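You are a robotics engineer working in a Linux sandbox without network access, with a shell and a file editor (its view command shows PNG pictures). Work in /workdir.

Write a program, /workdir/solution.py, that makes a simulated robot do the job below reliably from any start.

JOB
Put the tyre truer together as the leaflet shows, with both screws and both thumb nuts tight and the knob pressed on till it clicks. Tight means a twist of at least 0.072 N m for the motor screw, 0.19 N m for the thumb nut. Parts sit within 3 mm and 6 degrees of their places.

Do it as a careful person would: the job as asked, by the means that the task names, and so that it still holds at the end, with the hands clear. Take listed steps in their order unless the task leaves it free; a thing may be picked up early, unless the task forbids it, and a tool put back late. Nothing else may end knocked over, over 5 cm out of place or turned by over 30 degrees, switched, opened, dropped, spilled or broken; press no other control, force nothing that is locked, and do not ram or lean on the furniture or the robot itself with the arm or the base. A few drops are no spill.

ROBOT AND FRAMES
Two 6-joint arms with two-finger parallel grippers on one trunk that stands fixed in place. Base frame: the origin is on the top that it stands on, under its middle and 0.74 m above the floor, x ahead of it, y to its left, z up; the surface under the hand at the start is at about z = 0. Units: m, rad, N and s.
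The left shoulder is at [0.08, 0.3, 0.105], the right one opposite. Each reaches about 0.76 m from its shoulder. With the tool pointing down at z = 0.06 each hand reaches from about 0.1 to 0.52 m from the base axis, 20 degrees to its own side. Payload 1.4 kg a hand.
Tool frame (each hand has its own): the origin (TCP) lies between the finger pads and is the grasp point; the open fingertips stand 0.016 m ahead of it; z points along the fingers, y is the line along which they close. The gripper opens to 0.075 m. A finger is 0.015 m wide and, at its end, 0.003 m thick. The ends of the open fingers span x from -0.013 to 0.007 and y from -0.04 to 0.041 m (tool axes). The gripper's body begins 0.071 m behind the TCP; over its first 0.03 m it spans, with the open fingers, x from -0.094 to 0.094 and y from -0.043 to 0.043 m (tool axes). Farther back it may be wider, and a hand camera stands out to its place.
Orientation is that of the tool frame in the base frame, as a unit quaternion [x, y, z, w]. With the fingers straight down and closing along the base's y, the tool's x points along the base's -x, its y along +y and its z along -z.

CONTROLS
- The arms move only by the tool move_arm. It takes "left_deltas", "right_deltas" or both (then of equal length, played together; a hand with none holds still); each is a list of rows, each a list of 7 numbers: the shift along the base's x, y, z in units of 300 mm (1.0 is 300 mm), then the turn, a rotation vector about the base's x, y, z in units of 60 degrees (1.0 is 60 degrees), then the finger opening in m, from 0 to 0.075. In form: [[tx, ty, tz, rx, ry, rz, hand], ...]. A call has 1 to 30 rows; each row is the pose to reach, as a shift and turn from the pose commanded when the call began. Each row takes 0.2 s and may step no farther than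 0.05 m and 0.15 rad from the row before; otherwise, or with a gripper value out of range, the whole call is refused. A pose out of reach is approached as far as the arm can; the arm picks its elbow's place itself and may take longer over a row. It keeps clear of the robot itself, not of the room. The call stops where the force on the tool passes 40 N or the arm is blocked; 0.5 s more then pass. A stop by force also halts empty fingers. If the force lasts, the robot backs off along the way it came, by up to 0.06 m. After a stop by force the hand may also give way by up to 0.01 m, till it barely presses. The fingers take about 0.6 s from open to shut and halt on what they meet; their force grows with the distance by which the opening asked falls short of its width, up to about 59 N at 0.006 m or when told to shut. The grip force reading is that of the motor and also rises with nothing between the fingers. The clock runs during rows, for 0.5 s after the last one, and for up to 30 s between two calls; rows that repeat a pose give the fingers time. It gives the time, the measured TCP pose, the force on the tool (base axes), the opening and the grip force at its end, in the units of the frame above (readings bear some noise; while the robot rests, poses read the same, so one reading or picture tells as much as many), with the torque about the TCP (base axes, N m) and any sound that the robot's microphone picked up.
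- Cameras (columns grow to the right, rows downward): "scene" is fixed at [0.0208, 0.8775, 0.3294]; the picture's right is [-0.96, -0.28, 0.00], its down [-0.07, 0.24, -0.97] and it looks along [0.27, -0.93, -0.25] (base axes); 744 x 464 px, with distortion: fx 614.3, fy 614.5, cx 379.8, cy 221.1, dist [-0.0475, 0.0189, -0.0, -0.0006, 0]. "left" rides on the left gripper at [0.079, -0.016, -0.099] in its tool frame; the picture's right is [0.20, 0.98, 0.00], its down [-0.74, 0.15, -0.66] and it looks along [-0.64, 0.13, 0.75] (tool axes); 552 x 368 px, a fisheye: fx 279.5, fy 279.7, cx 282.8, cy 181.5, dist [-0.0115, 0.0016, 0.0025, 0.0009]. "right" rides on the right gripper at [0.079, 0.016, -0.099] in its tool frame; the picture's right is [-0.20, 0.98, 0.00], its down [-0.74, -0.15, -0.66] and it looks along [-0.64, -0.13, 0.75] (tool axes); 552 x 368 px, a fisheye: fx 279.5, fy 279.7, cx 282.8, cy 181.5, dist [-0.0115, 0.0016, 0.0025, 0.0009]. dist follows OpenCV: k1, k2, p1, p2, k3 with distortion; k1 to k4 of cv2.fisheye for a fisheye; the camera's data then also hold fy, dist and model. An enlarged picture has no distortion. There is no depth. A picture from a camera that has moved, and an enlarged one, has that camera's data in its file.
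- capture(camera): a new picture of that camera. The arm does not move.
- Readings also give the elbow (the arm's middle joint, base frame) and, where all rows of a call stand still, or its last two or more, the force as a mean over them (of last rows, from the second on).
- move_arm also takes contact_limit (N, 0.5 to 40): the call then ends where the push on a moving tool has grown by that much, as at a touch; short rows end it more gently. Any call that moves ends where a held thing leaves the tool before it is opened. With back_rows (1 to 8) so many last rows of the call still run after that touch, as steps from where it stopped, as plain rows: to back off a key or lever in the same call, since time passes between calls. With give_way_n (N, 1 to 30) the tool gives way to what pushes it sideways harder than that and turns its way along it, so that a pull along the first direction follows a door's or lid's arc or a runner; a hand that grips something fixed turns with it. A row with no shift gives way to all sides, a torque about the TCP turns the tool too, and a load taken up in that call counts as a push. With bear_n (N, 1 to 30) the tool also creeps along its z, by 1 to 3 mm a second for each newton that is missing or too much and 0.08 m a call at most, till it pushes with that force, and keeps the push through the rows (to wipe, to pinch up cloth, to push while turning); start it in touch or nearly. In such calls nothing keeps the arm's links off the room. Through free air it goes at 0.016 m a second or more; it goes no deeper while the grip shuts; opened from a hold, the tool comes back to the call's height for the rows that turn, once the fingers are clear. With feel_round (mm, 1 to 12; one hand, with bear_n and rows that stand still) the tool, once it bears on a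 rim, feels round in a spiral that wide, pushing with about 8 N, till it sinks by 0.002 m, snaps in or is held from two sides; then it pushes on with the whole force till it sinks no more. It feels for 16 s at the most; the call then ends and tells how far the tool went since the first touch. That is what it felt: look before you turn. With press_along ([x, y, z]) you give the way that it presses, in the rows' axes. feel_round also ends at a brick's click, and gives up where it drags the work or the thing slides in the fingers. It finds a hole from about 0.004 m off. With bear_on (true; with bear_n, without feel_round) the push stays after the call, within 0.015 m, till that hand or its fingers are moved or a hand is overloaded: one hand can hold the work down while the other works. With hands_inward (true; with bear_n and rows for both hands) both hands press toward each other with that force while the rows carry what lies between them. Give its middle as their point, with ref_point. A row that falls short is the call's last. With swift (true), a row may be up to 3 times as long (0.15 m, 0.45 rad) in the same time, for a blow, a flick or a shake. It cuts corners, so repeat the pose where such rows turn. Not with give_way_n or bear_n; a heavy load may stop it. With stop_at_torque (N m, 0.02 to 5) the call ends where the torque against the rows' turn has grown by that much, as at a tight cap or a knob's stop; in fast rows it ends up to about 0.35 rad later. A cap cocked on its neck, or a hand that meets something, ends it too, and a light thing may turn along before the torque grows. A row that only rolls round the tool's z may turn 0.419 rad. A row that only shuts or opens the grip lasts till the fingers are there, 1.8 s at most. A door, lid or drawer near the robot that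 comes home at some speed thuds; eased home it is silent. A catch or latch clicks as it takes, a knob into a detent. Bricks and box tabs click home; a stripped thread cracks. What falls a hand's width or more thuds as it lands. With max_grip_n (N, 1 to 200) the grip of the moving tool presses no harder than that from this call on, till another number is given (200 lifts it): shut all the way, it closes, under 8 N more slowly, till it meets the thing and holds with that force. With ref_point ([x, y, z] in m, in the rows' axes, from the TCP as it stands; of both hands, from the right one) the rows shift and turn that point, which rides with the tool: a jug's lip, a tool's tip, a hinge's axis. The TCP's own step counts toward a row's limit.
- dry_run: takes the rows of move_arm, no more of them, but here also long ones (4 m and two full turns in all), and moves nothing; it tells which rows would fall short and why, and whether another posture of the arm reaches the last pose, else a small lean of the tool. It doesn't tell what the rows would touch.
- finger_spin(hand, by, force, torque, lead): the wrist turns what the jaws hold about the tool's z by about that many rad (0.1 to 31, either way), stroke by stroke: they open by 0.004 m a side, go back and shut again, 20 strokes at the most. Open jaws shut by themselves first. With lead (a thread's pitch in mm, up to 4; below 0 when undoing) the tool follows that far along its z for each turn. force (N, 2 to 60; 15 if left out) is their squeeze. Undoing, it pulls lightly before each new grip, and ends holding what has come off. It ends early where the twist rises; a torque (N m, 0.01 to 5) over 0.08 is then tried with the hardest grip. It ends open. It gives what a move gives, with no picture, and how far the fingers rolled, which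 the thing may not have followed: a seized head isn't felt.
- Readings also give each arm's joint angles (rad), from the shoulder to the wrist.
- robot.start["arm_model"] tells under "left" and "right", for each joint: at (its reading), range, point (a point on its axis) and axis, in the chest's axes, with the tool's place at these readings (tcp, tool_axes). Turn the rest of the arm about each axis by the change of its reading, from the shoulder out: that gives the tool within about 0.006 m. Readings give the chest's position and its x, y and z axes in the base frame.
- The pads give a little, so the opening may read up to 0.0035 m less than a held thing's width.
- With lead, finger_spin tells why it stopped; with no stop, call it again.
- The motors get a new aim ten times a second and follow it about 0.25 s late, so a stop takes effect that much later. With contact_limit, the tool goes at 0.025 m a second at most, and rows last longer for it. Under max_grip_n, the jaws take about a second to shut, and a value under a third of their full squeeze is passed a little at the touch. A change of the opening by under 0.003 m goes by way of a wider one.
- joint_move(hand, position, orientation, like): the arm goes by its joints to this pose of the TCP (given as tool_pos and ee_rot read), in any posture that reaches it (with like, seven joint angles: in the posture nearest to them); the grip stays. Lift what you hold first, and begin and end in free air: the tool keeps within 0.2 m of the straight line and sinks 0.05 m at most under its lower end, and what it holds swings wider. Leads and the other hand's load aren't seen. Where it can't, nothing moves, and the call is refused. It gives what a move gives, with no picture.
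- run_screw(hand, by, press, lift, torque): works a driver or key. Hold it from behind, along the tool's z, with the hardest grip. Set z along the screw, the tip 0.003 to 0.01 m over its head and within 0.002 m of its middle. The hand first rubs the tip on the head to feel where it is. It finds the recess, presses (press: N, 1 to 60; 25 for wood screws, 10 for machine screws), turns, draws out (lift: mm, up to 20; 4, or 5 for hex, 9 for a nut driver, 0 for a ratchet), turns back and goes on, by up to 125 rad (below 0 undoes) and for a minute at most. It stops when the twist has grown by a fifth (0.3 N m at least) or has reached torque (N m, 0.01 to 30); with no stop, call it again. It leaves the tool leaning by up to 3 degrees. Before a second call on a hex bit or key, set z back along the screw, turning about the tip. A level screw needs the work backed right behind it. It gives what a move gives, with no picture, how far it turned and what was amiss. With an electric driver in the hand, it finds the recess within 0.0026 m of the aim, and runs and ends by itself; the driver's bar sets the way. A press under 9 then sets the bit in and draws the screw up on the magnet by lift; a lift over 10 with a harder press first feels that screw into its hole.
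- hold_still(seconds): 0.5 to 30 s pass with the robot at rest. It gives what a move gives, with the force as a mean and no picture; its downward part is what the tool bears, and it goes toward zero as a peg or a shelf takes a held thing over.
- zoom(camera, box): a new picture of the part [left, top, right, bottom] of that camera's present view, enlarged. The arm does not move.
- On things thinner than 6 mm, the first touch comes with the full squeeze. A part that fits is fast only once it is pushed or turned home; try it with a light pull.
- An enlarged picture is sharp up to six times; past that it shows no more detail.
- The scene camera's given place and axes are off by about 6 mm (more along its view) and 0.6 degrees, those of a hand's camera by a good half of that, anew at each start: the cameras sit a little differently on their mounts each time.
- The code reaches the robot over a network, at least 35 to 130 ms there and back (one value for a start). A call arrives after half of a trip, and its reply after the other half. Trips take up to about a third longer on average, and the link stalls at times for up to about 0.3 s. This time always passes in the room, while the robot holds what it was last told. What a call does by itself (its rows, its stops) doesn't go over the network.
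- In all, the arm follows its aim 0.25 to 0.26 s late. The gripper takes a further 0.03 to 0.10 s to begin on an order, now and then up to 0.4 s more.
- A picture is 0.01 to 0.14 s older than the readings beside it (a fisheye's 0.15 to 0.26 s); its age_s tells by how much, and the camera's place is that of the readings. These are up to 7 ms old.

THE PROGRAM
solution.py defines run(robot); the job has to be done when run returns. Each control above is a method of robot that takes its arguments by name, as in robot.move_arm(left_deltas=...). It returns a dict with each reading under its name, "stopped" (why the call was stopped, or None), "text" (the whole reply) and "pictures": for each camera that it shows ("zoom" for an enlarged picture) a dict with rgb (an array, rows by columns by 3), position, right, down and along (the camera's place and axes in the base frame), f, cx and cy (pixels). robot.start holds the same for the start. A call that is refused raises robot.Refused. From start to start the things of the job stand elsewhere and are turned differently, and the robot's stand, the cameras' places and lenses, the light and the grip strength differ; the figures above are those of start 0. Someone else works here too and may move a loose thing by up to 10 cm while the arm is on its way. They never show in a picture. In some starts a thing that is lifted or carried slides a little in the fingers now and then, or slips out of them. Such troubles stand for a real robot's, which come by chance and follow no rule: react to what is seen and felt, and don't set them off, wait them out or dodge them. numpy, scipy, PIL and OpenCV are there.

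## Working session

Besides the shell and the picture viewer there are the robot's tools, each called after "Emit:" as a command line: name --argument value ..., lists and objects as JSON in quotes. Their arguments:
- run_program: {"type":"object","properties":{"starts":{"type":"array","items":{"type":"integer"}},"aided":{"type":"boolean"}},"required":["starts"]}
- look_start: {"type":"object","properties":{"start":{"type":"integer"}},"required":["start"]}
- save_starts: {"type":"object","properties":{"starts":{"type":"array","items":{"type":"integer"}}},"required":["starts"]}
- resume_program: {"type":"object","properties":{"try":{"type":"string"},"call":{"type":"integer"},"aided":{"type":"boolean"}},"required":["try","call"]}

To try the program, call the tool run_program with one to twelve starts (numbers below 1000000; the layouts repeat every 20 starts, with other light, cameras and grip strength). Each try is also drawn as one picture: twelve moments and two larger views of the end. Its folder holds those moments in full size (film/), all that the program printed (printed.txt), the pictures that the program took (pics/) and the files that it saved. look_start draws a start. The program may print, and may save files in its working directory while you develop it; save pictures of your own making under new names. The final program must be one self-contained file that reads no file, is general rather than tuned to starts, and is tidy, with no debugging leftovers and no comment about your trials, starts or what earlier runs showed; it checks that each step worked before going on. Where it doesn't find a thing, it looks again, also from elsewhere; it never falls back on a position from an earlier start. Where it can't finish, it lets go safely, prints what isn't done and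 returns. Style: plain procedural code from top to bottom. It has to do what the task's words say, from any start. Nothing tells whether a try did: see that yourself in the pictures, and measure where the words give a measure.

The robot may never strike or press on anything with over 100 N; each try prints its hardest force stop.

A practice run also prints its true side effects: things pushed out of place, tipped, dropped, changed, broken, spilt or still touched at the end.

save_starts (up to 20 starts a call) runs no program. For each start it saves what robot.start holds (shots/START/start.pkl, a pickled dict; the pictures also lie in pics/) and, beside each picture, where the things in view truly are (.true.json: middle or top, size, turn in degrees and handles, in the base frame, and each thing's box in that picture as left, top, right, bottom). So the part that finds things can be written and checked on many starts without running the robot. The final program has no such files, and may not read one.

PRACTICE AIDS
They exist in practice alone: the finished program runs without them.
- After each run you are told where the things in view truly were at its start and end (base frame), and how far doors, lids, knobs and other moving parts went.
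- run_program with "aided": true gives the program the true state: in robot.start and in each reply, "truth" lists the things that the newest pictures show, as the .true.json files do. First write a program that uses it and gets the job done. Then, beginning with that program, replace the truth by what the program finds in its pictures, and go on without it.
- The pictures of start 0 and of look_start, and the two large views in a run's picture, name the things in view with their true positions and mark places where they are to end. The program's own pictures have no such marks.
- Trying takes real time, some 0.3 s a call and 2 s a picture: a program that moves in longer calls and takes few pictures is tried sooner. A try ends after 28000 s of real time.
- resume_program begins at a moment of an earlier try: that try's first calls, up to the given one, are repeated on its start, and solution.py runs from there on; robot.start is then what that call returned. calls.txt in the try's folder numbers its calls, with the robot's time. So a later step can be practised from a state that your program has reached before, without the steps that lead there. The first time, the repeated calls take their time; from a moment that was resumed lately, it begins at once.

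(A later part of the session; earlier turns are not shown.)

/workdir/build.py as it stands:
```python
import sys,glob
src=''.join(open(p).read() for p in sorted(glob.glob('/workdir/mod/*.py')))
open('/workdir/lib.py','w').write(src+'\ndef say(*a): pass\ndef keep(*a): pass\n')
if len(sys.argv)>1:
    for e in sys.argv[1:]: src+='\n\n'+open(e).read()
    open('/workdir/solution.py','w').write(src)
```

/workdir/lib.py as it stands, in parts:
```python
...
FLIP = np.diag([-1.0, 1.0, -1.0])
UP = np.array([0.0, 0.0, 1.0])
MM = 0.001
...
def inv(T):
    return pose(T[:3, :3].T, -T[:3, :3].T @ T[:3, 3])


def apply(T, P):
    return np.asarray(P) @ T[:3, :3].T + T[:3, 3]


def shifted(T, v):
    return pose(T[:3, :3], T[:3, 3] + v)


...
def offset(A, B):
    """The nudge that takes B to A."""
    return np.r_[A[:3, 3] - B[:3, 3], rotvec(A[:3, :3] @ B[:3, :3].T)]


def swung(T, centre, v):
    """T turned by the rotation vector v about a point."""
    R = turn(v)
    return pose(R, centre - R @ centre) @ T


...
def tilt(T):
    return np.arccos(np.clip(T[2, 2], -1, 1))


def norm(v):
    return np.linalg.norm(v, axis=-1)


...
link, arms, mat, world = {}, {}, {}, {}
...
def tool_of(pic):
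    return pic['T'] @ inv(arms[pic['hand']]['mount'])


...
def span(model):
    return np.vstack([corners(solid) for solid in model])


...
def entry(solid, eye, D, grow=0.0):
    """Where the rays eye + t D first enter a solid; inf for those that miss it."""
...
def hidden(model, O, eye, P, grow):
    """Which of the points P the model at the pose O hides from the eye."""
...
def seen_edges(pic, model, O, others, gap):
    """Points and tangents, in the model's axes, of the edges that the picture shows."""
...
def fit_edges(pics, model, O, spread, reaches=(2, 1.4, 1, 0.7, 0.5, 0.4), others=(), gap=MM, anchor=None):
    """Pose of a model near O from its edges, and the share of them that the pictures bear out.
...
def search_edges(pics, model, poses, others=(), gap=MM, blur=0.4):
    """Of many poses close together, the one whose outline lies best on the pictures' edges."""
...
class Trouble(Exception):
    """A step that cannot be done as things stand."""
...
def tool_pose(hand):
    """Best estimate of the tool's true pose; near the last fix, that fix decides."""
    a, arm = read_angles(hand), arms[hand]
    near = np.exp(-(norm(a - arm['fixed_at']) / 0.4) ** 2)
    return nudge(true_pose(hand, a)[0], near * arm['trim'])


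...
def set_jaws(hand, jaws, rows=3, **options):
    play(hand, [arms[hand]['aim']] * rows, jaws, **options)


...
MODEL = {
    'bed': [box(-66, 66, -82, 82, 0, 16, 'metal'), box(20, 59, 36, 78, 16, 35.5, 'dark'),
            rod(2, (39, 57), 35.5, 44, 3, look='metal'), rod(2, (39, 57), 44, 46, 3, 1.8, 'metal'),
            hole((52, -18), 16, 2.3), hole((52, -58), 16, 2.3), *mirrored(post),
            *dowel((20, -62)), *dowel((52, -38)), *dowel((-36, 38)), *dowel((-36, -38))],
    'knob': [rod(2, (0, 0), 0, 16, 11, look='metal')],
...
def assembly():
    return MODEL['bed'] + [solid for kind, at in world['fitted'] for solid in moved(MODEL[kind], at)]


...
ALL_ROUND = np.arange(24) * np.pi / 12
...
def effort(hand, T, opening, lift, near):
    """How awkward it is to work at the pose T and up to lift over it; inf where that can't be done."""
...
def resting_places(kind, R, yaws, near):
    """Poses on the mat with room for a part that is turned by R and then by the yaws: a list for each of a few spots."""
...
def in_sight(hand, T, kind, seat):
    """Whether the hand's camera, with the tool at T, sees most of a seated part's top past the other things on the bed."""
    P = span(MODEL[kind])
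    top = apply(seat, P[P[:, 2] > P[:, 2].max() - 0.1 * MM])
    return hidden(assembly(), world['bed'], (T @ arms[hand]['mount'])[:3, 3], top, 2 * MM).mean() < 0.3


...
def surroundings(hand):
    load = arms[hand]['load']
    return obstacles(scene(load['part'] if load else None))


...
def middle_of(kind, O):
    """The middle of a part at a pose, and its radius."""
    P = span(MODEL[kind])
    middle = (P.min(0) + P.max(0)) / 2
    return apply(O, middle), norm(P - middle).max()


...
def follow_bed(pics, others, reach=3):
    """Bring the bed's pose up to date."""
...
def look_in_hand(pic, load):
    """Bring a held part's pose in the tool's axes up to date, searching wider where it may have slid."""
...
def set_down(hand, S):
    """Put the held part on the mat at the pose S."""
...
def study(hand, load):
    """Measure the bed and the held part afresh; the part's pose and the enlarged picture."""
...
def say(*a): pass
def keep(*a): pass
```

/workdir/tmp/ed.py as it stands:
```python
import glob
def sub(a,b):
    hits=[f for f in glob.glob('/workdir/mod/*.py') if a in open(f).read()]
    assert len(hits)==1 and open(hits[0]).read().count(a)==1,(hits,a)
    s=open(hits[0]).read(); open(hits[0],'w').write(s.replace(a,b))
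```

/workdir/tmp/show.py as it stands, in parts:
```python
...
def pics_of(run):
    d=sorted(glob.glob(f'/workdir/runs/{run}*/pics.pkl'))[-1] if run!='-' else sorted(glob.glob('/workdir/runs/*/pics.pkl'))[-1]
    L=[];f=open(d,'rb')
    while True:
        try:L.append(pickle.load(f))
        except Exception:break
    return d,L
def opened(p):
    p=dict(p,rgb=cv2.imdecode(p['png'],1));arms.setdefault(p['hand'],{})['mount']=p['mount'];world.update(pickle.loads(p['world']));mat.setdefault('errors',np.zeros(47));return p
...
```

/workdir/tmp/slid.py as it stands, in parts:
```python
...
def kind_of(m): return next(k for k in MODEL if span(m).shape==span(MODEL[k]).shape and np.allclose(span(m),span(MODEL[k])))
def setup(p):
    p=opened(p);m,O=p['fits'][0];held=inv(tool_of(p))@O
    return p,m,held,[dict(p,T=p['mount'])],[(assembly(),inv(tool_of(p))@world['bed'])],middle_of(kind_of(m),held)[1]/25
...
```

View /workdir/tmp/a.png

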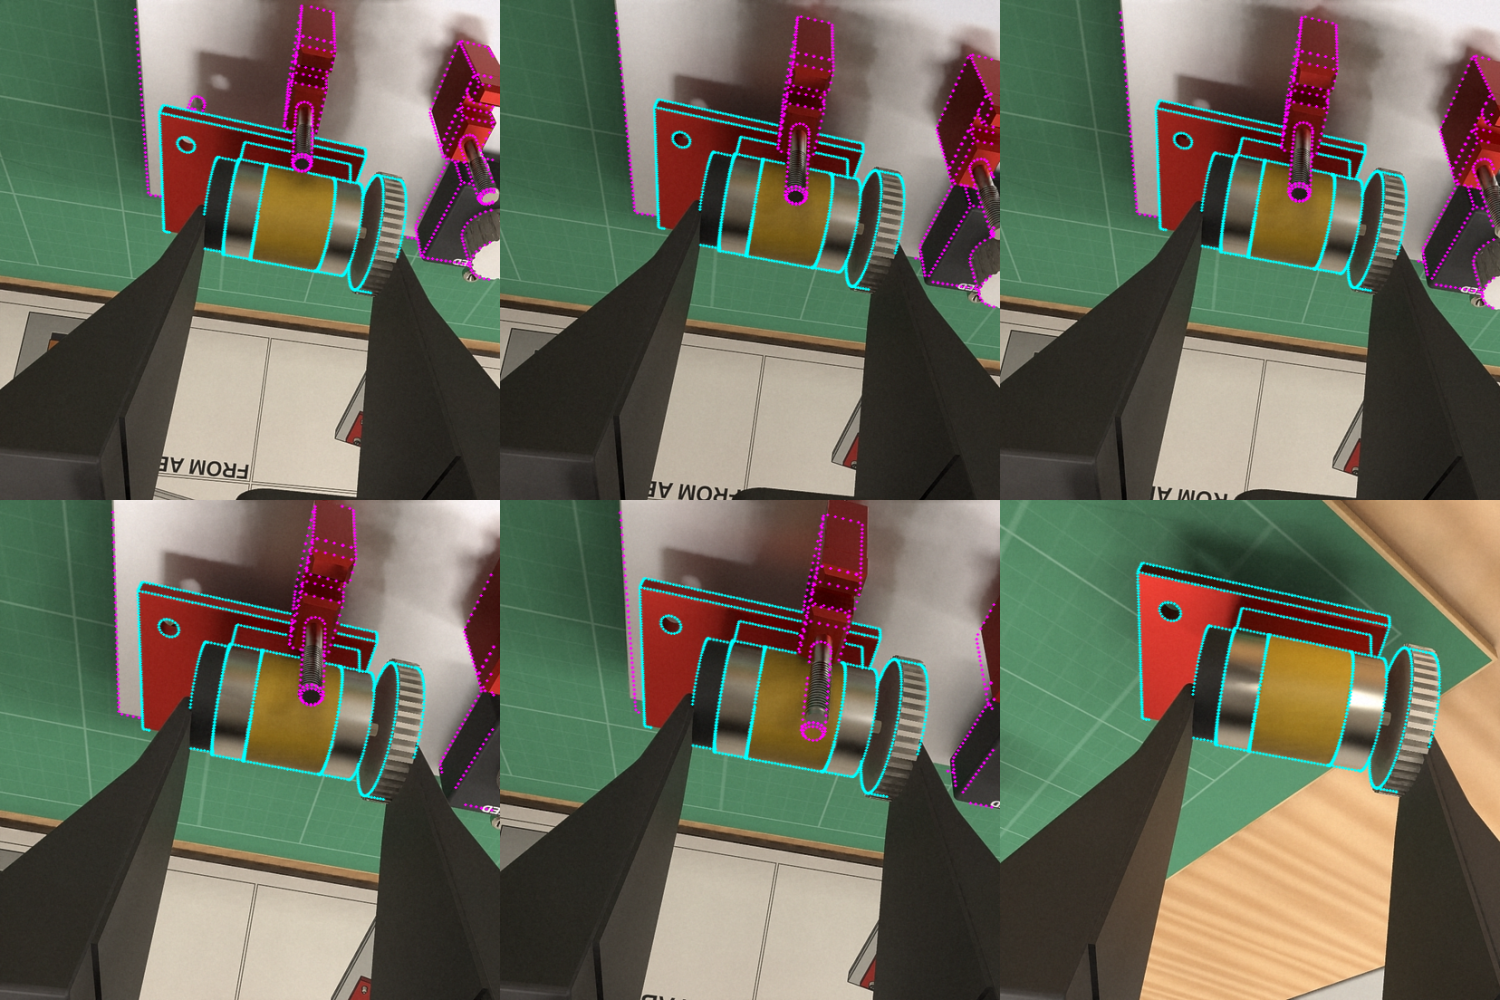

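```bash
cd /workdir/tmp; python - <<'E'
from ed import sub
sub('''    """Bring a held part's pose in the tool's axes up to date, searching wider where it may have slid."""
    model, gap = MODEL[load['part']['kind']], middle_of(load['part']['kind'], load['held'])[1] / 25
    own, others = [dict(pic, T=arms[pic['hand']]['mount'])], [(assembly(), inv(tool_of(pic)) @ world['bed'])]
    spread, reaches = [0.002, 0.001, 0.0005, 0.02, 0.05, 0.02], (2.5, 1.8, 1.3, 1, 0.7, 0.5, 0.4)
    load['held'], share = fit_edges(own, model, load['held'], spread, reaches, others, gap, load['anchor'])
    if share < 0.6:
        tries = [swung(shifted(load['held'], np.array([x, 0, z]) * MM), np.array([0, 0, 0.012]), [0, pitch, 0])
                 for x in range(-6, 7) for z in range(-3, 6) for pitch in np.linspace(-0.3, 0.3, 19)]
        slid, better = fit_edges(own, model, search_edges(own, model, tries, others, gap, 0.7), spread, reaches[2:], others, gap)
        say('      slid?', offset(slid, load['held']) * 1e3, round(share, 2), round(better, 2))  # dev
        if better > max(share + 0.12, 0.5):
            load['held'] = load['anchor'] = slid
    say('      in hand', offset(load['held'], load['anchor']) * 1e3, round(share, 2))  # dev
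    keep(pic, 'hand', (model, tool_of(pic) @ load['held']))  # dev
''','''    """Bring a held part's pose in the tool's axes up to date; False if it is in view and yet not found."""
    model, gap = MODEL[load['part']['kind']], middle_of(load['part']['kind'], load['held'])[1] / 25
    own, others = [dict(pic, T=arms[pic['hand']]['mount'])], [(assembly(), inv(tool_of(pic)) @ world['bed'])]
    shown, whole = [len(seen_edges(own[0], model, load['held'], things, gap)[0]) for things in (others, [])]
    if shown < 0.7 * whole:
        say('      hidden in hand', shown, whole)  # dev
        return True
    spread, reaches = [0.002, 0.001, 0.0005, 0.02, 0.05, 0.02], (2.5, 1.8, 1.3, 1, 0.7, 0.5, 0.4)
    held, share = fit_edges(own, model, load['held'], spread, reaches, others, gap, load['anchor'])
    if share < 0.6:
        step = np.clip(0.75 * gap, 0.6 * MM, 1.5 * MM)
        tries = [swung(shifted(load['held'], np.array([x, 0, z]) * step), np.array([0, 0, 0.012]), [0, pitch, 0])
                 for x in range(-8, 9) for z in range(-3, 14) for pitch in np.linspace(-0.4, 0.4, 21)]
        slid = search_edges(own, model, tries, others, gap, 0.6 * step / MM)
        slid, better = fit_edges(own, model, slid, np.add(spread, [0, 0, step, 0, 0, 0]), reaches[2:], others, gap)
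        say('      slid?', offset(slid, load['held']) * 1e3, round(share, 2), round(better, 2))  # dev
        if better > max(share + 0.12, 0.55):
            held, share, load['anchor'] = slid, better, slid
    say('      in hand', offset(held, load['anchor']) * 1e3, round(share, 2))  # dev
    keep(pic, 'hand', (model, tool_of(pic) @ held))  # dev
    if share > 0.42:
        load['held'] = held
    return share > 0.42
''')
sub('''    load = arms[hand]['load'] = dict(part=part, width=width, held=held, anchor=held)
    look_in_hand(pics[1], load)
    load['anchor'] = load['held']
    return True
''','''    load = dict(part=part, width=width, held=held, anchor=held)
    if not look_in_hand(pics[1], load):
        set_jaws(hand, opening)
        raise Trouble(f'the {kind} does not sit well in the fingers')
    arms[hand]['load'] = dict(load, anchor=load['held'])
    return True
''')
sub('''    look_in_hand(pics[1], load)
    follow_bed(pics, [(MODEL[kind], tool_pose(hand) @ load['held'])])''','''    if not look_in_hand(pics[1], load):
        raise Trouble(f'the {kind} has moved in the fingers')
    follow_bed(pics, [(MODEL[kind], tool_pose(hand) @ load['held'])])''')
sub('''    study(hand, load)
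    for attempt in range(24):''','''    study(hand, load)
    bed, usual = world['bed'], arm['lead'].copy()
    for attempt in range(24):''')
sub('''        if O[2, 3] > rim[2, 3] + 0.001 and attempt % 3 == 0:''','''        if norm(offset(world['bed'], bed)[:3]) > 0.003 or O[2, 3] > rim[2, 3] + 0.008:
            raise Trouble(f'the {kind} has met something on its way in')
        if O[2, 3] > rim[2, 3] + 0.001 and attempt % 3 == 0:''')
sub('''        error = offset(shifted(rim, seek), O)
        arm['lead'] += error * [0.7, 0.7, 0, 0.5, 0.5, 0.5]
''','''        arm['lead'] += offset(shifted(rim, seek), O) * [0.7, 0.7, 0, 0.5, 0.5, 0.5]
        arm['lead'][:2] = np.clip(arm['lead'][:2], usual[:2] - 0.006, usual[:2] + 0.006)
''')
# planner: prefer to see a screw
sub('''def ways(kind, *uses):''','''def in_sight(hand, T, kind, O):
    """Whether the hand's camera, with the tool at T, sees most of the top of a part at O past the things on the bed."""
    P = span(MODEL[kind])
    top = apply(O, P[P[:, 2] > P[:, 2].max() - 0.1 * MM])
    return hidden(assembly(), world['bed'], (T @ arms[hand]['mount'])[:3, 3], top, 2 * MM).mean() < 0.3


def grasp_effort(hand, kind, O, G, opening, lift, near):
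    cost = effort(hand, O @ G, opening, lift, near)
    return cost + (cost < np.inf and kind == 'screw' and not in_sight(hand, O @ G, kind, O))


def ways(kind, *uses):''')
sub('''def in_sight(hand, T, kind, seat):
    """Whether the hand's camera, with the tool at T, sees most of a seated part's top past the other things on the bed."""
    P = span(MODEL[kind])
    top = apply(seat, P[P[:, 2] > P[:, 2].max() - 0.1 * MM])
    return hidden(assembly(), world['bed'], (T @ arms[hand]['mount'])[:3, 3], top, 2 * MM).mean() < 0.3


def plan_strokes''','''def plan_strokes''')
sub("min([(effort(hand, O @ G, opening, lift, near) + cost, G, opening) for G in entry['poses']],","min([(grasp_effort(hand, kind, O, G, opening, lift, near) + cost, G, opening) for G in entry['poses']],")
sub('''    """Set the held part down where there is room for it."""
    load = arms[hand]['load']
    kind, near = load['part']['kind'], surroundings(hand)
    places = [(effort(hand, S @ inv(load['held']), load['width'] + 0.011, 0.025, near) + 3 * tilt(S), S)
              for R in rests(kind) for spot in resting_places(kind, R, ALL_ROUND[::2], near) for S in spot]
    cost, S = min(places, key=lambda place: place[0], default=(np.inf, None))
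    if cost == np.inf:
        raise Trouble(f'there is no room to put the {kind} down')
    set_down(hand, S)
''','''    """Set the held part down where there is room for it: upright if that can be done, else as it hangs in the fingers."""
    load = arms[hand]['load']
    kind, near = load['part']['kind'], surroundings(hand)
    for R, lift in [*[(R, 0) for R in rests(kind)], (FLIP @ load['held'][:3, :3], 0.004)]:
        places = [shifted(S, UP * lift) for spot in resting_places(kind, R, ALL_ROUND[::2], near) for S in spot]
        costs = [effort(hand, S @ inv(load['held']), load['width'] + 0.011, 0.025, near) for S in places]
        if min(costs, default=np.inf) < np.inf:
            return set_down(hand, places[np.argmin(costs)])
    raise Trouble(f'there is no room to put the {kind} down')
''')
E
cd ..; python build.py; cd tmp; cat > slid2.py <<'E'
from slid import *
import lib
lib.say=lambda *a:print('   ',*a)
for run,i0,I in (('039_start40',35,(36,37)),('039_start43',69,(70,71)),('039_start67',67,(68,69,70))):
    d,L=pics_of(run);p,m,h0,*_=setup(L[i0])
    load=dict(part=dict(kind=kind_of(m)),held=h0,anchor=h0)
    for i in I:
        p=opened(L[i]);t=time.time();print(run,i,look_in_hand(p,load),round(time.time()-t,1))
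# every logged slide: refit from the previous picture
for r in (40,42,48,49,57):
    d,L=pics_of(f'039_start{r}');H=[i for i,q in enumerate(L) if q['tag']=='hand']
    for a,b in zip(H,H[1:]):
        if b!=a+1 or (r==40 and b<48):continue
        p,m,h0,*_=setup(L[a]);p,m1,h1,*_=setup(L[b])
        if norm(offset(h0,h1)[:3])>0.001 and norm(offset(h0,h1)[3:])<0.5:
            print(r,b,kind_of(m),offset(h1,h0)*1e3);look_in_hand(p,dict(part=dict(kind=kind_of(m)),held=h0,anchor=h0))
E
python slid2.py | cut -c1-130 | head -70; timeout 400 python pl.py '[0,1,2,3,6,7,8,12,13,15,16,17,18]' 2>&1 | cut -d'|' -f1,4,5,10 | cut -c1-200
```

```text
          slid? [  3.09   0.55  12.78 -23.29  23.06  14.42] 0.28 0.8
          in hand [0. 0. 0. 0. 0. 0.] 0.8
039_start40 36 True 0.5
          in hand [-0.19 -0.   -0.13  0.03 -5.43  0.54] 0.81
039_start40 37 True 0.0
          in hand [ 0.4  -0.4   0.1  14.03 40.38 -7.36] 0.74
039_start43 70 True 0.0
          hidden in hand 0 239
039_start43 71 True 0.0
          in hand [ 0.64 -0.28  0.14 12.05 57.28 -4.42] 0.82
039_start67 68 True 0.0
          hidden in hand 156 232
039_start67 69 True 0.0
          hidden in hand 5 232
039_start67 70 True 0.0
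40 175 spindle [  -2.44    0.07   -0.17   -1.62 -149.43   -0.65]
          in hand [-0.06  0.06  0.01 -1.93  0.62 -1.61] 0.68
42 34 motor [ -1.6    0.16   5.02  -8.34 -79.44  -1.87]
          slid? [ -1.53   0.11   4.81  -6.97 -76.83  -2.04] 0.58 0.76
          in hand [0. 0. 0. 0. 0. 0.] 0.76
42 50 screw [ -1.35  -0.03   0.02   5.92 -79.47   2.62]
          in hand [ -1.28   0.11  -0.15  -4.36 -82.56  -1.61] 0.81
48 124 spindle [  7.13   0.09  -0.52  -6.6  449.92  -3.12]
          in hand [ 0.08  0.08  0.03 -5.19 -1.54 -1.3 ] 0.71
48 172 nut [ -0.88  -0.23   0.98   5.15 -15.99   1.87]
          in hand [ -0.11   0.05  -0.08  -2.71 -10.88  -0.99] 0.78
57 112 spindle [  4.79   0.08  -0.58  -5.59 304.55  -4.31]
          in hand [ 0.03  0.11  0.15 -5.31 -0.23  0.45] 0.64
 0 |sc l1 0.1>2.4 l9 Sl180 |sc l0 0.9>2.0 l0 Sl150 |bl r0 0.0>0.3 l15 0.6>1.8 7s
 1 |sc l4 0.2>2.9 l17 Sr172 |sc r0 0.0>1.2 l0 Sr188 |bl r0 0.0>0.3 r35 0.3>1.6 12s
 2 |sc l3 1.0>3.2 l17 Sr120 |sc r0 0.0>1.4 l0 Sr188 |bl r36 0.4>1.8 8s
 3 |sc r4 1.6>2.5 l17 Sr172 |sc l4 0.8>3.7 l17 Sr180 |bl r35 0.5>1.9 7s
 6 |sc l4 0.6>3.0 l17 Sr172 |sc r0 0.2>1.4 l0 Sr180 |bl r0 0.2>0.3 r35 0.3>1.7 8s
 7 |sc l4 0.5>2.7 l17 Sl135 |sc l2 0.0>2.8 l9 Sr172 |bl r36 0.3>1.9 11s
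 8 |sc l1 0.1>2.5 l9 Sl135 |sc l0 0.0>2.3 l0 Sl127 |bl r1 0.2>0.4 r38 0.4>2.2 8s
12 |sc l4 0.2>3.0 l17 Sr165 |sc l4 0.5>3.6 l17 Sr180 |bl r35 0.3>1.7 6s
13 |sc l4 0.5>2.9 l17 Sr172 |sc r0 0.2>1.2 l0 Sr188 |bl r35 0.3>1.6 11s
15 |sc l4 0.2>3.1 l17 Sr172 |sc r0 0.0>1.4 l0 Sr180 |bl r35 0.3>1.7 10s
16 |sc l0 0.0>0.4 r0 0.1>1.5 l0 Sr172 |sc r2 1.0>1.8 l9 Sr188 |bl r21 1.0>1.6 9s
17 |sc l1 0.0>2.6 l9 Sl135 |sc r0 0.0>1.6 l0 Sr158 |bl r36 0.3>2.0 8s
18 |sc r4 0.8>2.5 l17 Sr165 |sc r0 0.0>1.4 l0 Sr180 |bl r35 0.3>1.8 7s
```

```bash
cd /workdir; ls; cat build.py; cat exp/dev.py; wc -l mod/*.py
```

```text
build.py
data
exp
lib.py
mod
mod_v1
mod_v2
mod_v3
mod_v4
mod_v5
pics
runs
shots
solution.py
src
start0
tmp
import sys,glob
src=''.join(open(p).read() for p in sorted(glob.glob('/workdir/mod/*.py')))
open('/workdir/lib.py','w').write(src+'\ndef say(*a): pass\ndef keep(*a): pass\n')
if len(sys.argv)>1:
    for e in sys.argv[1:]: src+='\n\n'+open(e).read()
    open('/workdir/solution.py','w').write(src)
import pickle, time, traceback, os
np.set_printoptions(precision=2, suppress=True, linewidth=200)
LOG = open('log.txt', 'w', buffering=1)
PICF = open('pics.pkl', 'wb')
T0 = time.time()
NP = [0]
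def say(*a): print(round(time.time() - T0), *[round(float(x), 2) if isinstance(x, (float, np.floating)) else x for x in a], file=LOG)
def keep(pic, tag, *fits):
    q = {k: v for k, v in pic.items() if k not in ('tone', 'shades', 'rgb')}
    q.update(png=cv2.imencode('.png', pic['rgb'])[1], tag=tag, fits=fits, mount=arms[pic['hand']]['mount'], world=pickle.dumps(world), n=NP[0])
    pickle.dump(q, PICF); PICF.flush(); LOG.write(f'                                   pic {NP[0]} {tag}\n') if tag in ('lost',) else None; NP[0] += 1
class Counting:
    def __init__(self, robot): self.robot, self.n, self.start, self.Refused = robot, 0, robot.start, robot.Refused
    def __getattr__(self, name):
        def call(**k):
            self.n += 1; return getattr(self.robot, name)(**k)
        return call
def checkpoint(name):
    r = link['robot']; r.n += 0
    link['reply'] = r.hold_still(seconds=0.5)
    pickle.dump(dict(arms=arms, mat=mat, world=world), open(name + '.pkl', 'wb')); say('CHECKPOINT', name, 'call', r.n, 't', link['reply']['t'], 'pic', NP[0], 'cpu', time.process_time())
def restore(robot, path):
    link.update(robot=robot, reply=robot.start); s = pickle.load(open(path, 'rb')); arms.update(s['arms']); mat.update(s['mat']); world.update(s['world'])
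final_run = run
main = final_run
def run(robot):
    try: main(Counting(robot))
    except Exception: say(traceback.format_exc())
    say('END t', link['reply']['t'], 'cpu', time.process_time())
  135 mod/a_geom.py
  348 mod/b_see.py
  242 mod/c_arm.py
   70 mod/d_parts.py
  267 mod/e_find.py
  203 mod/f_plan.py
  133 mod/g_move.py
  525 mod/h_work.py
 1923 total
```

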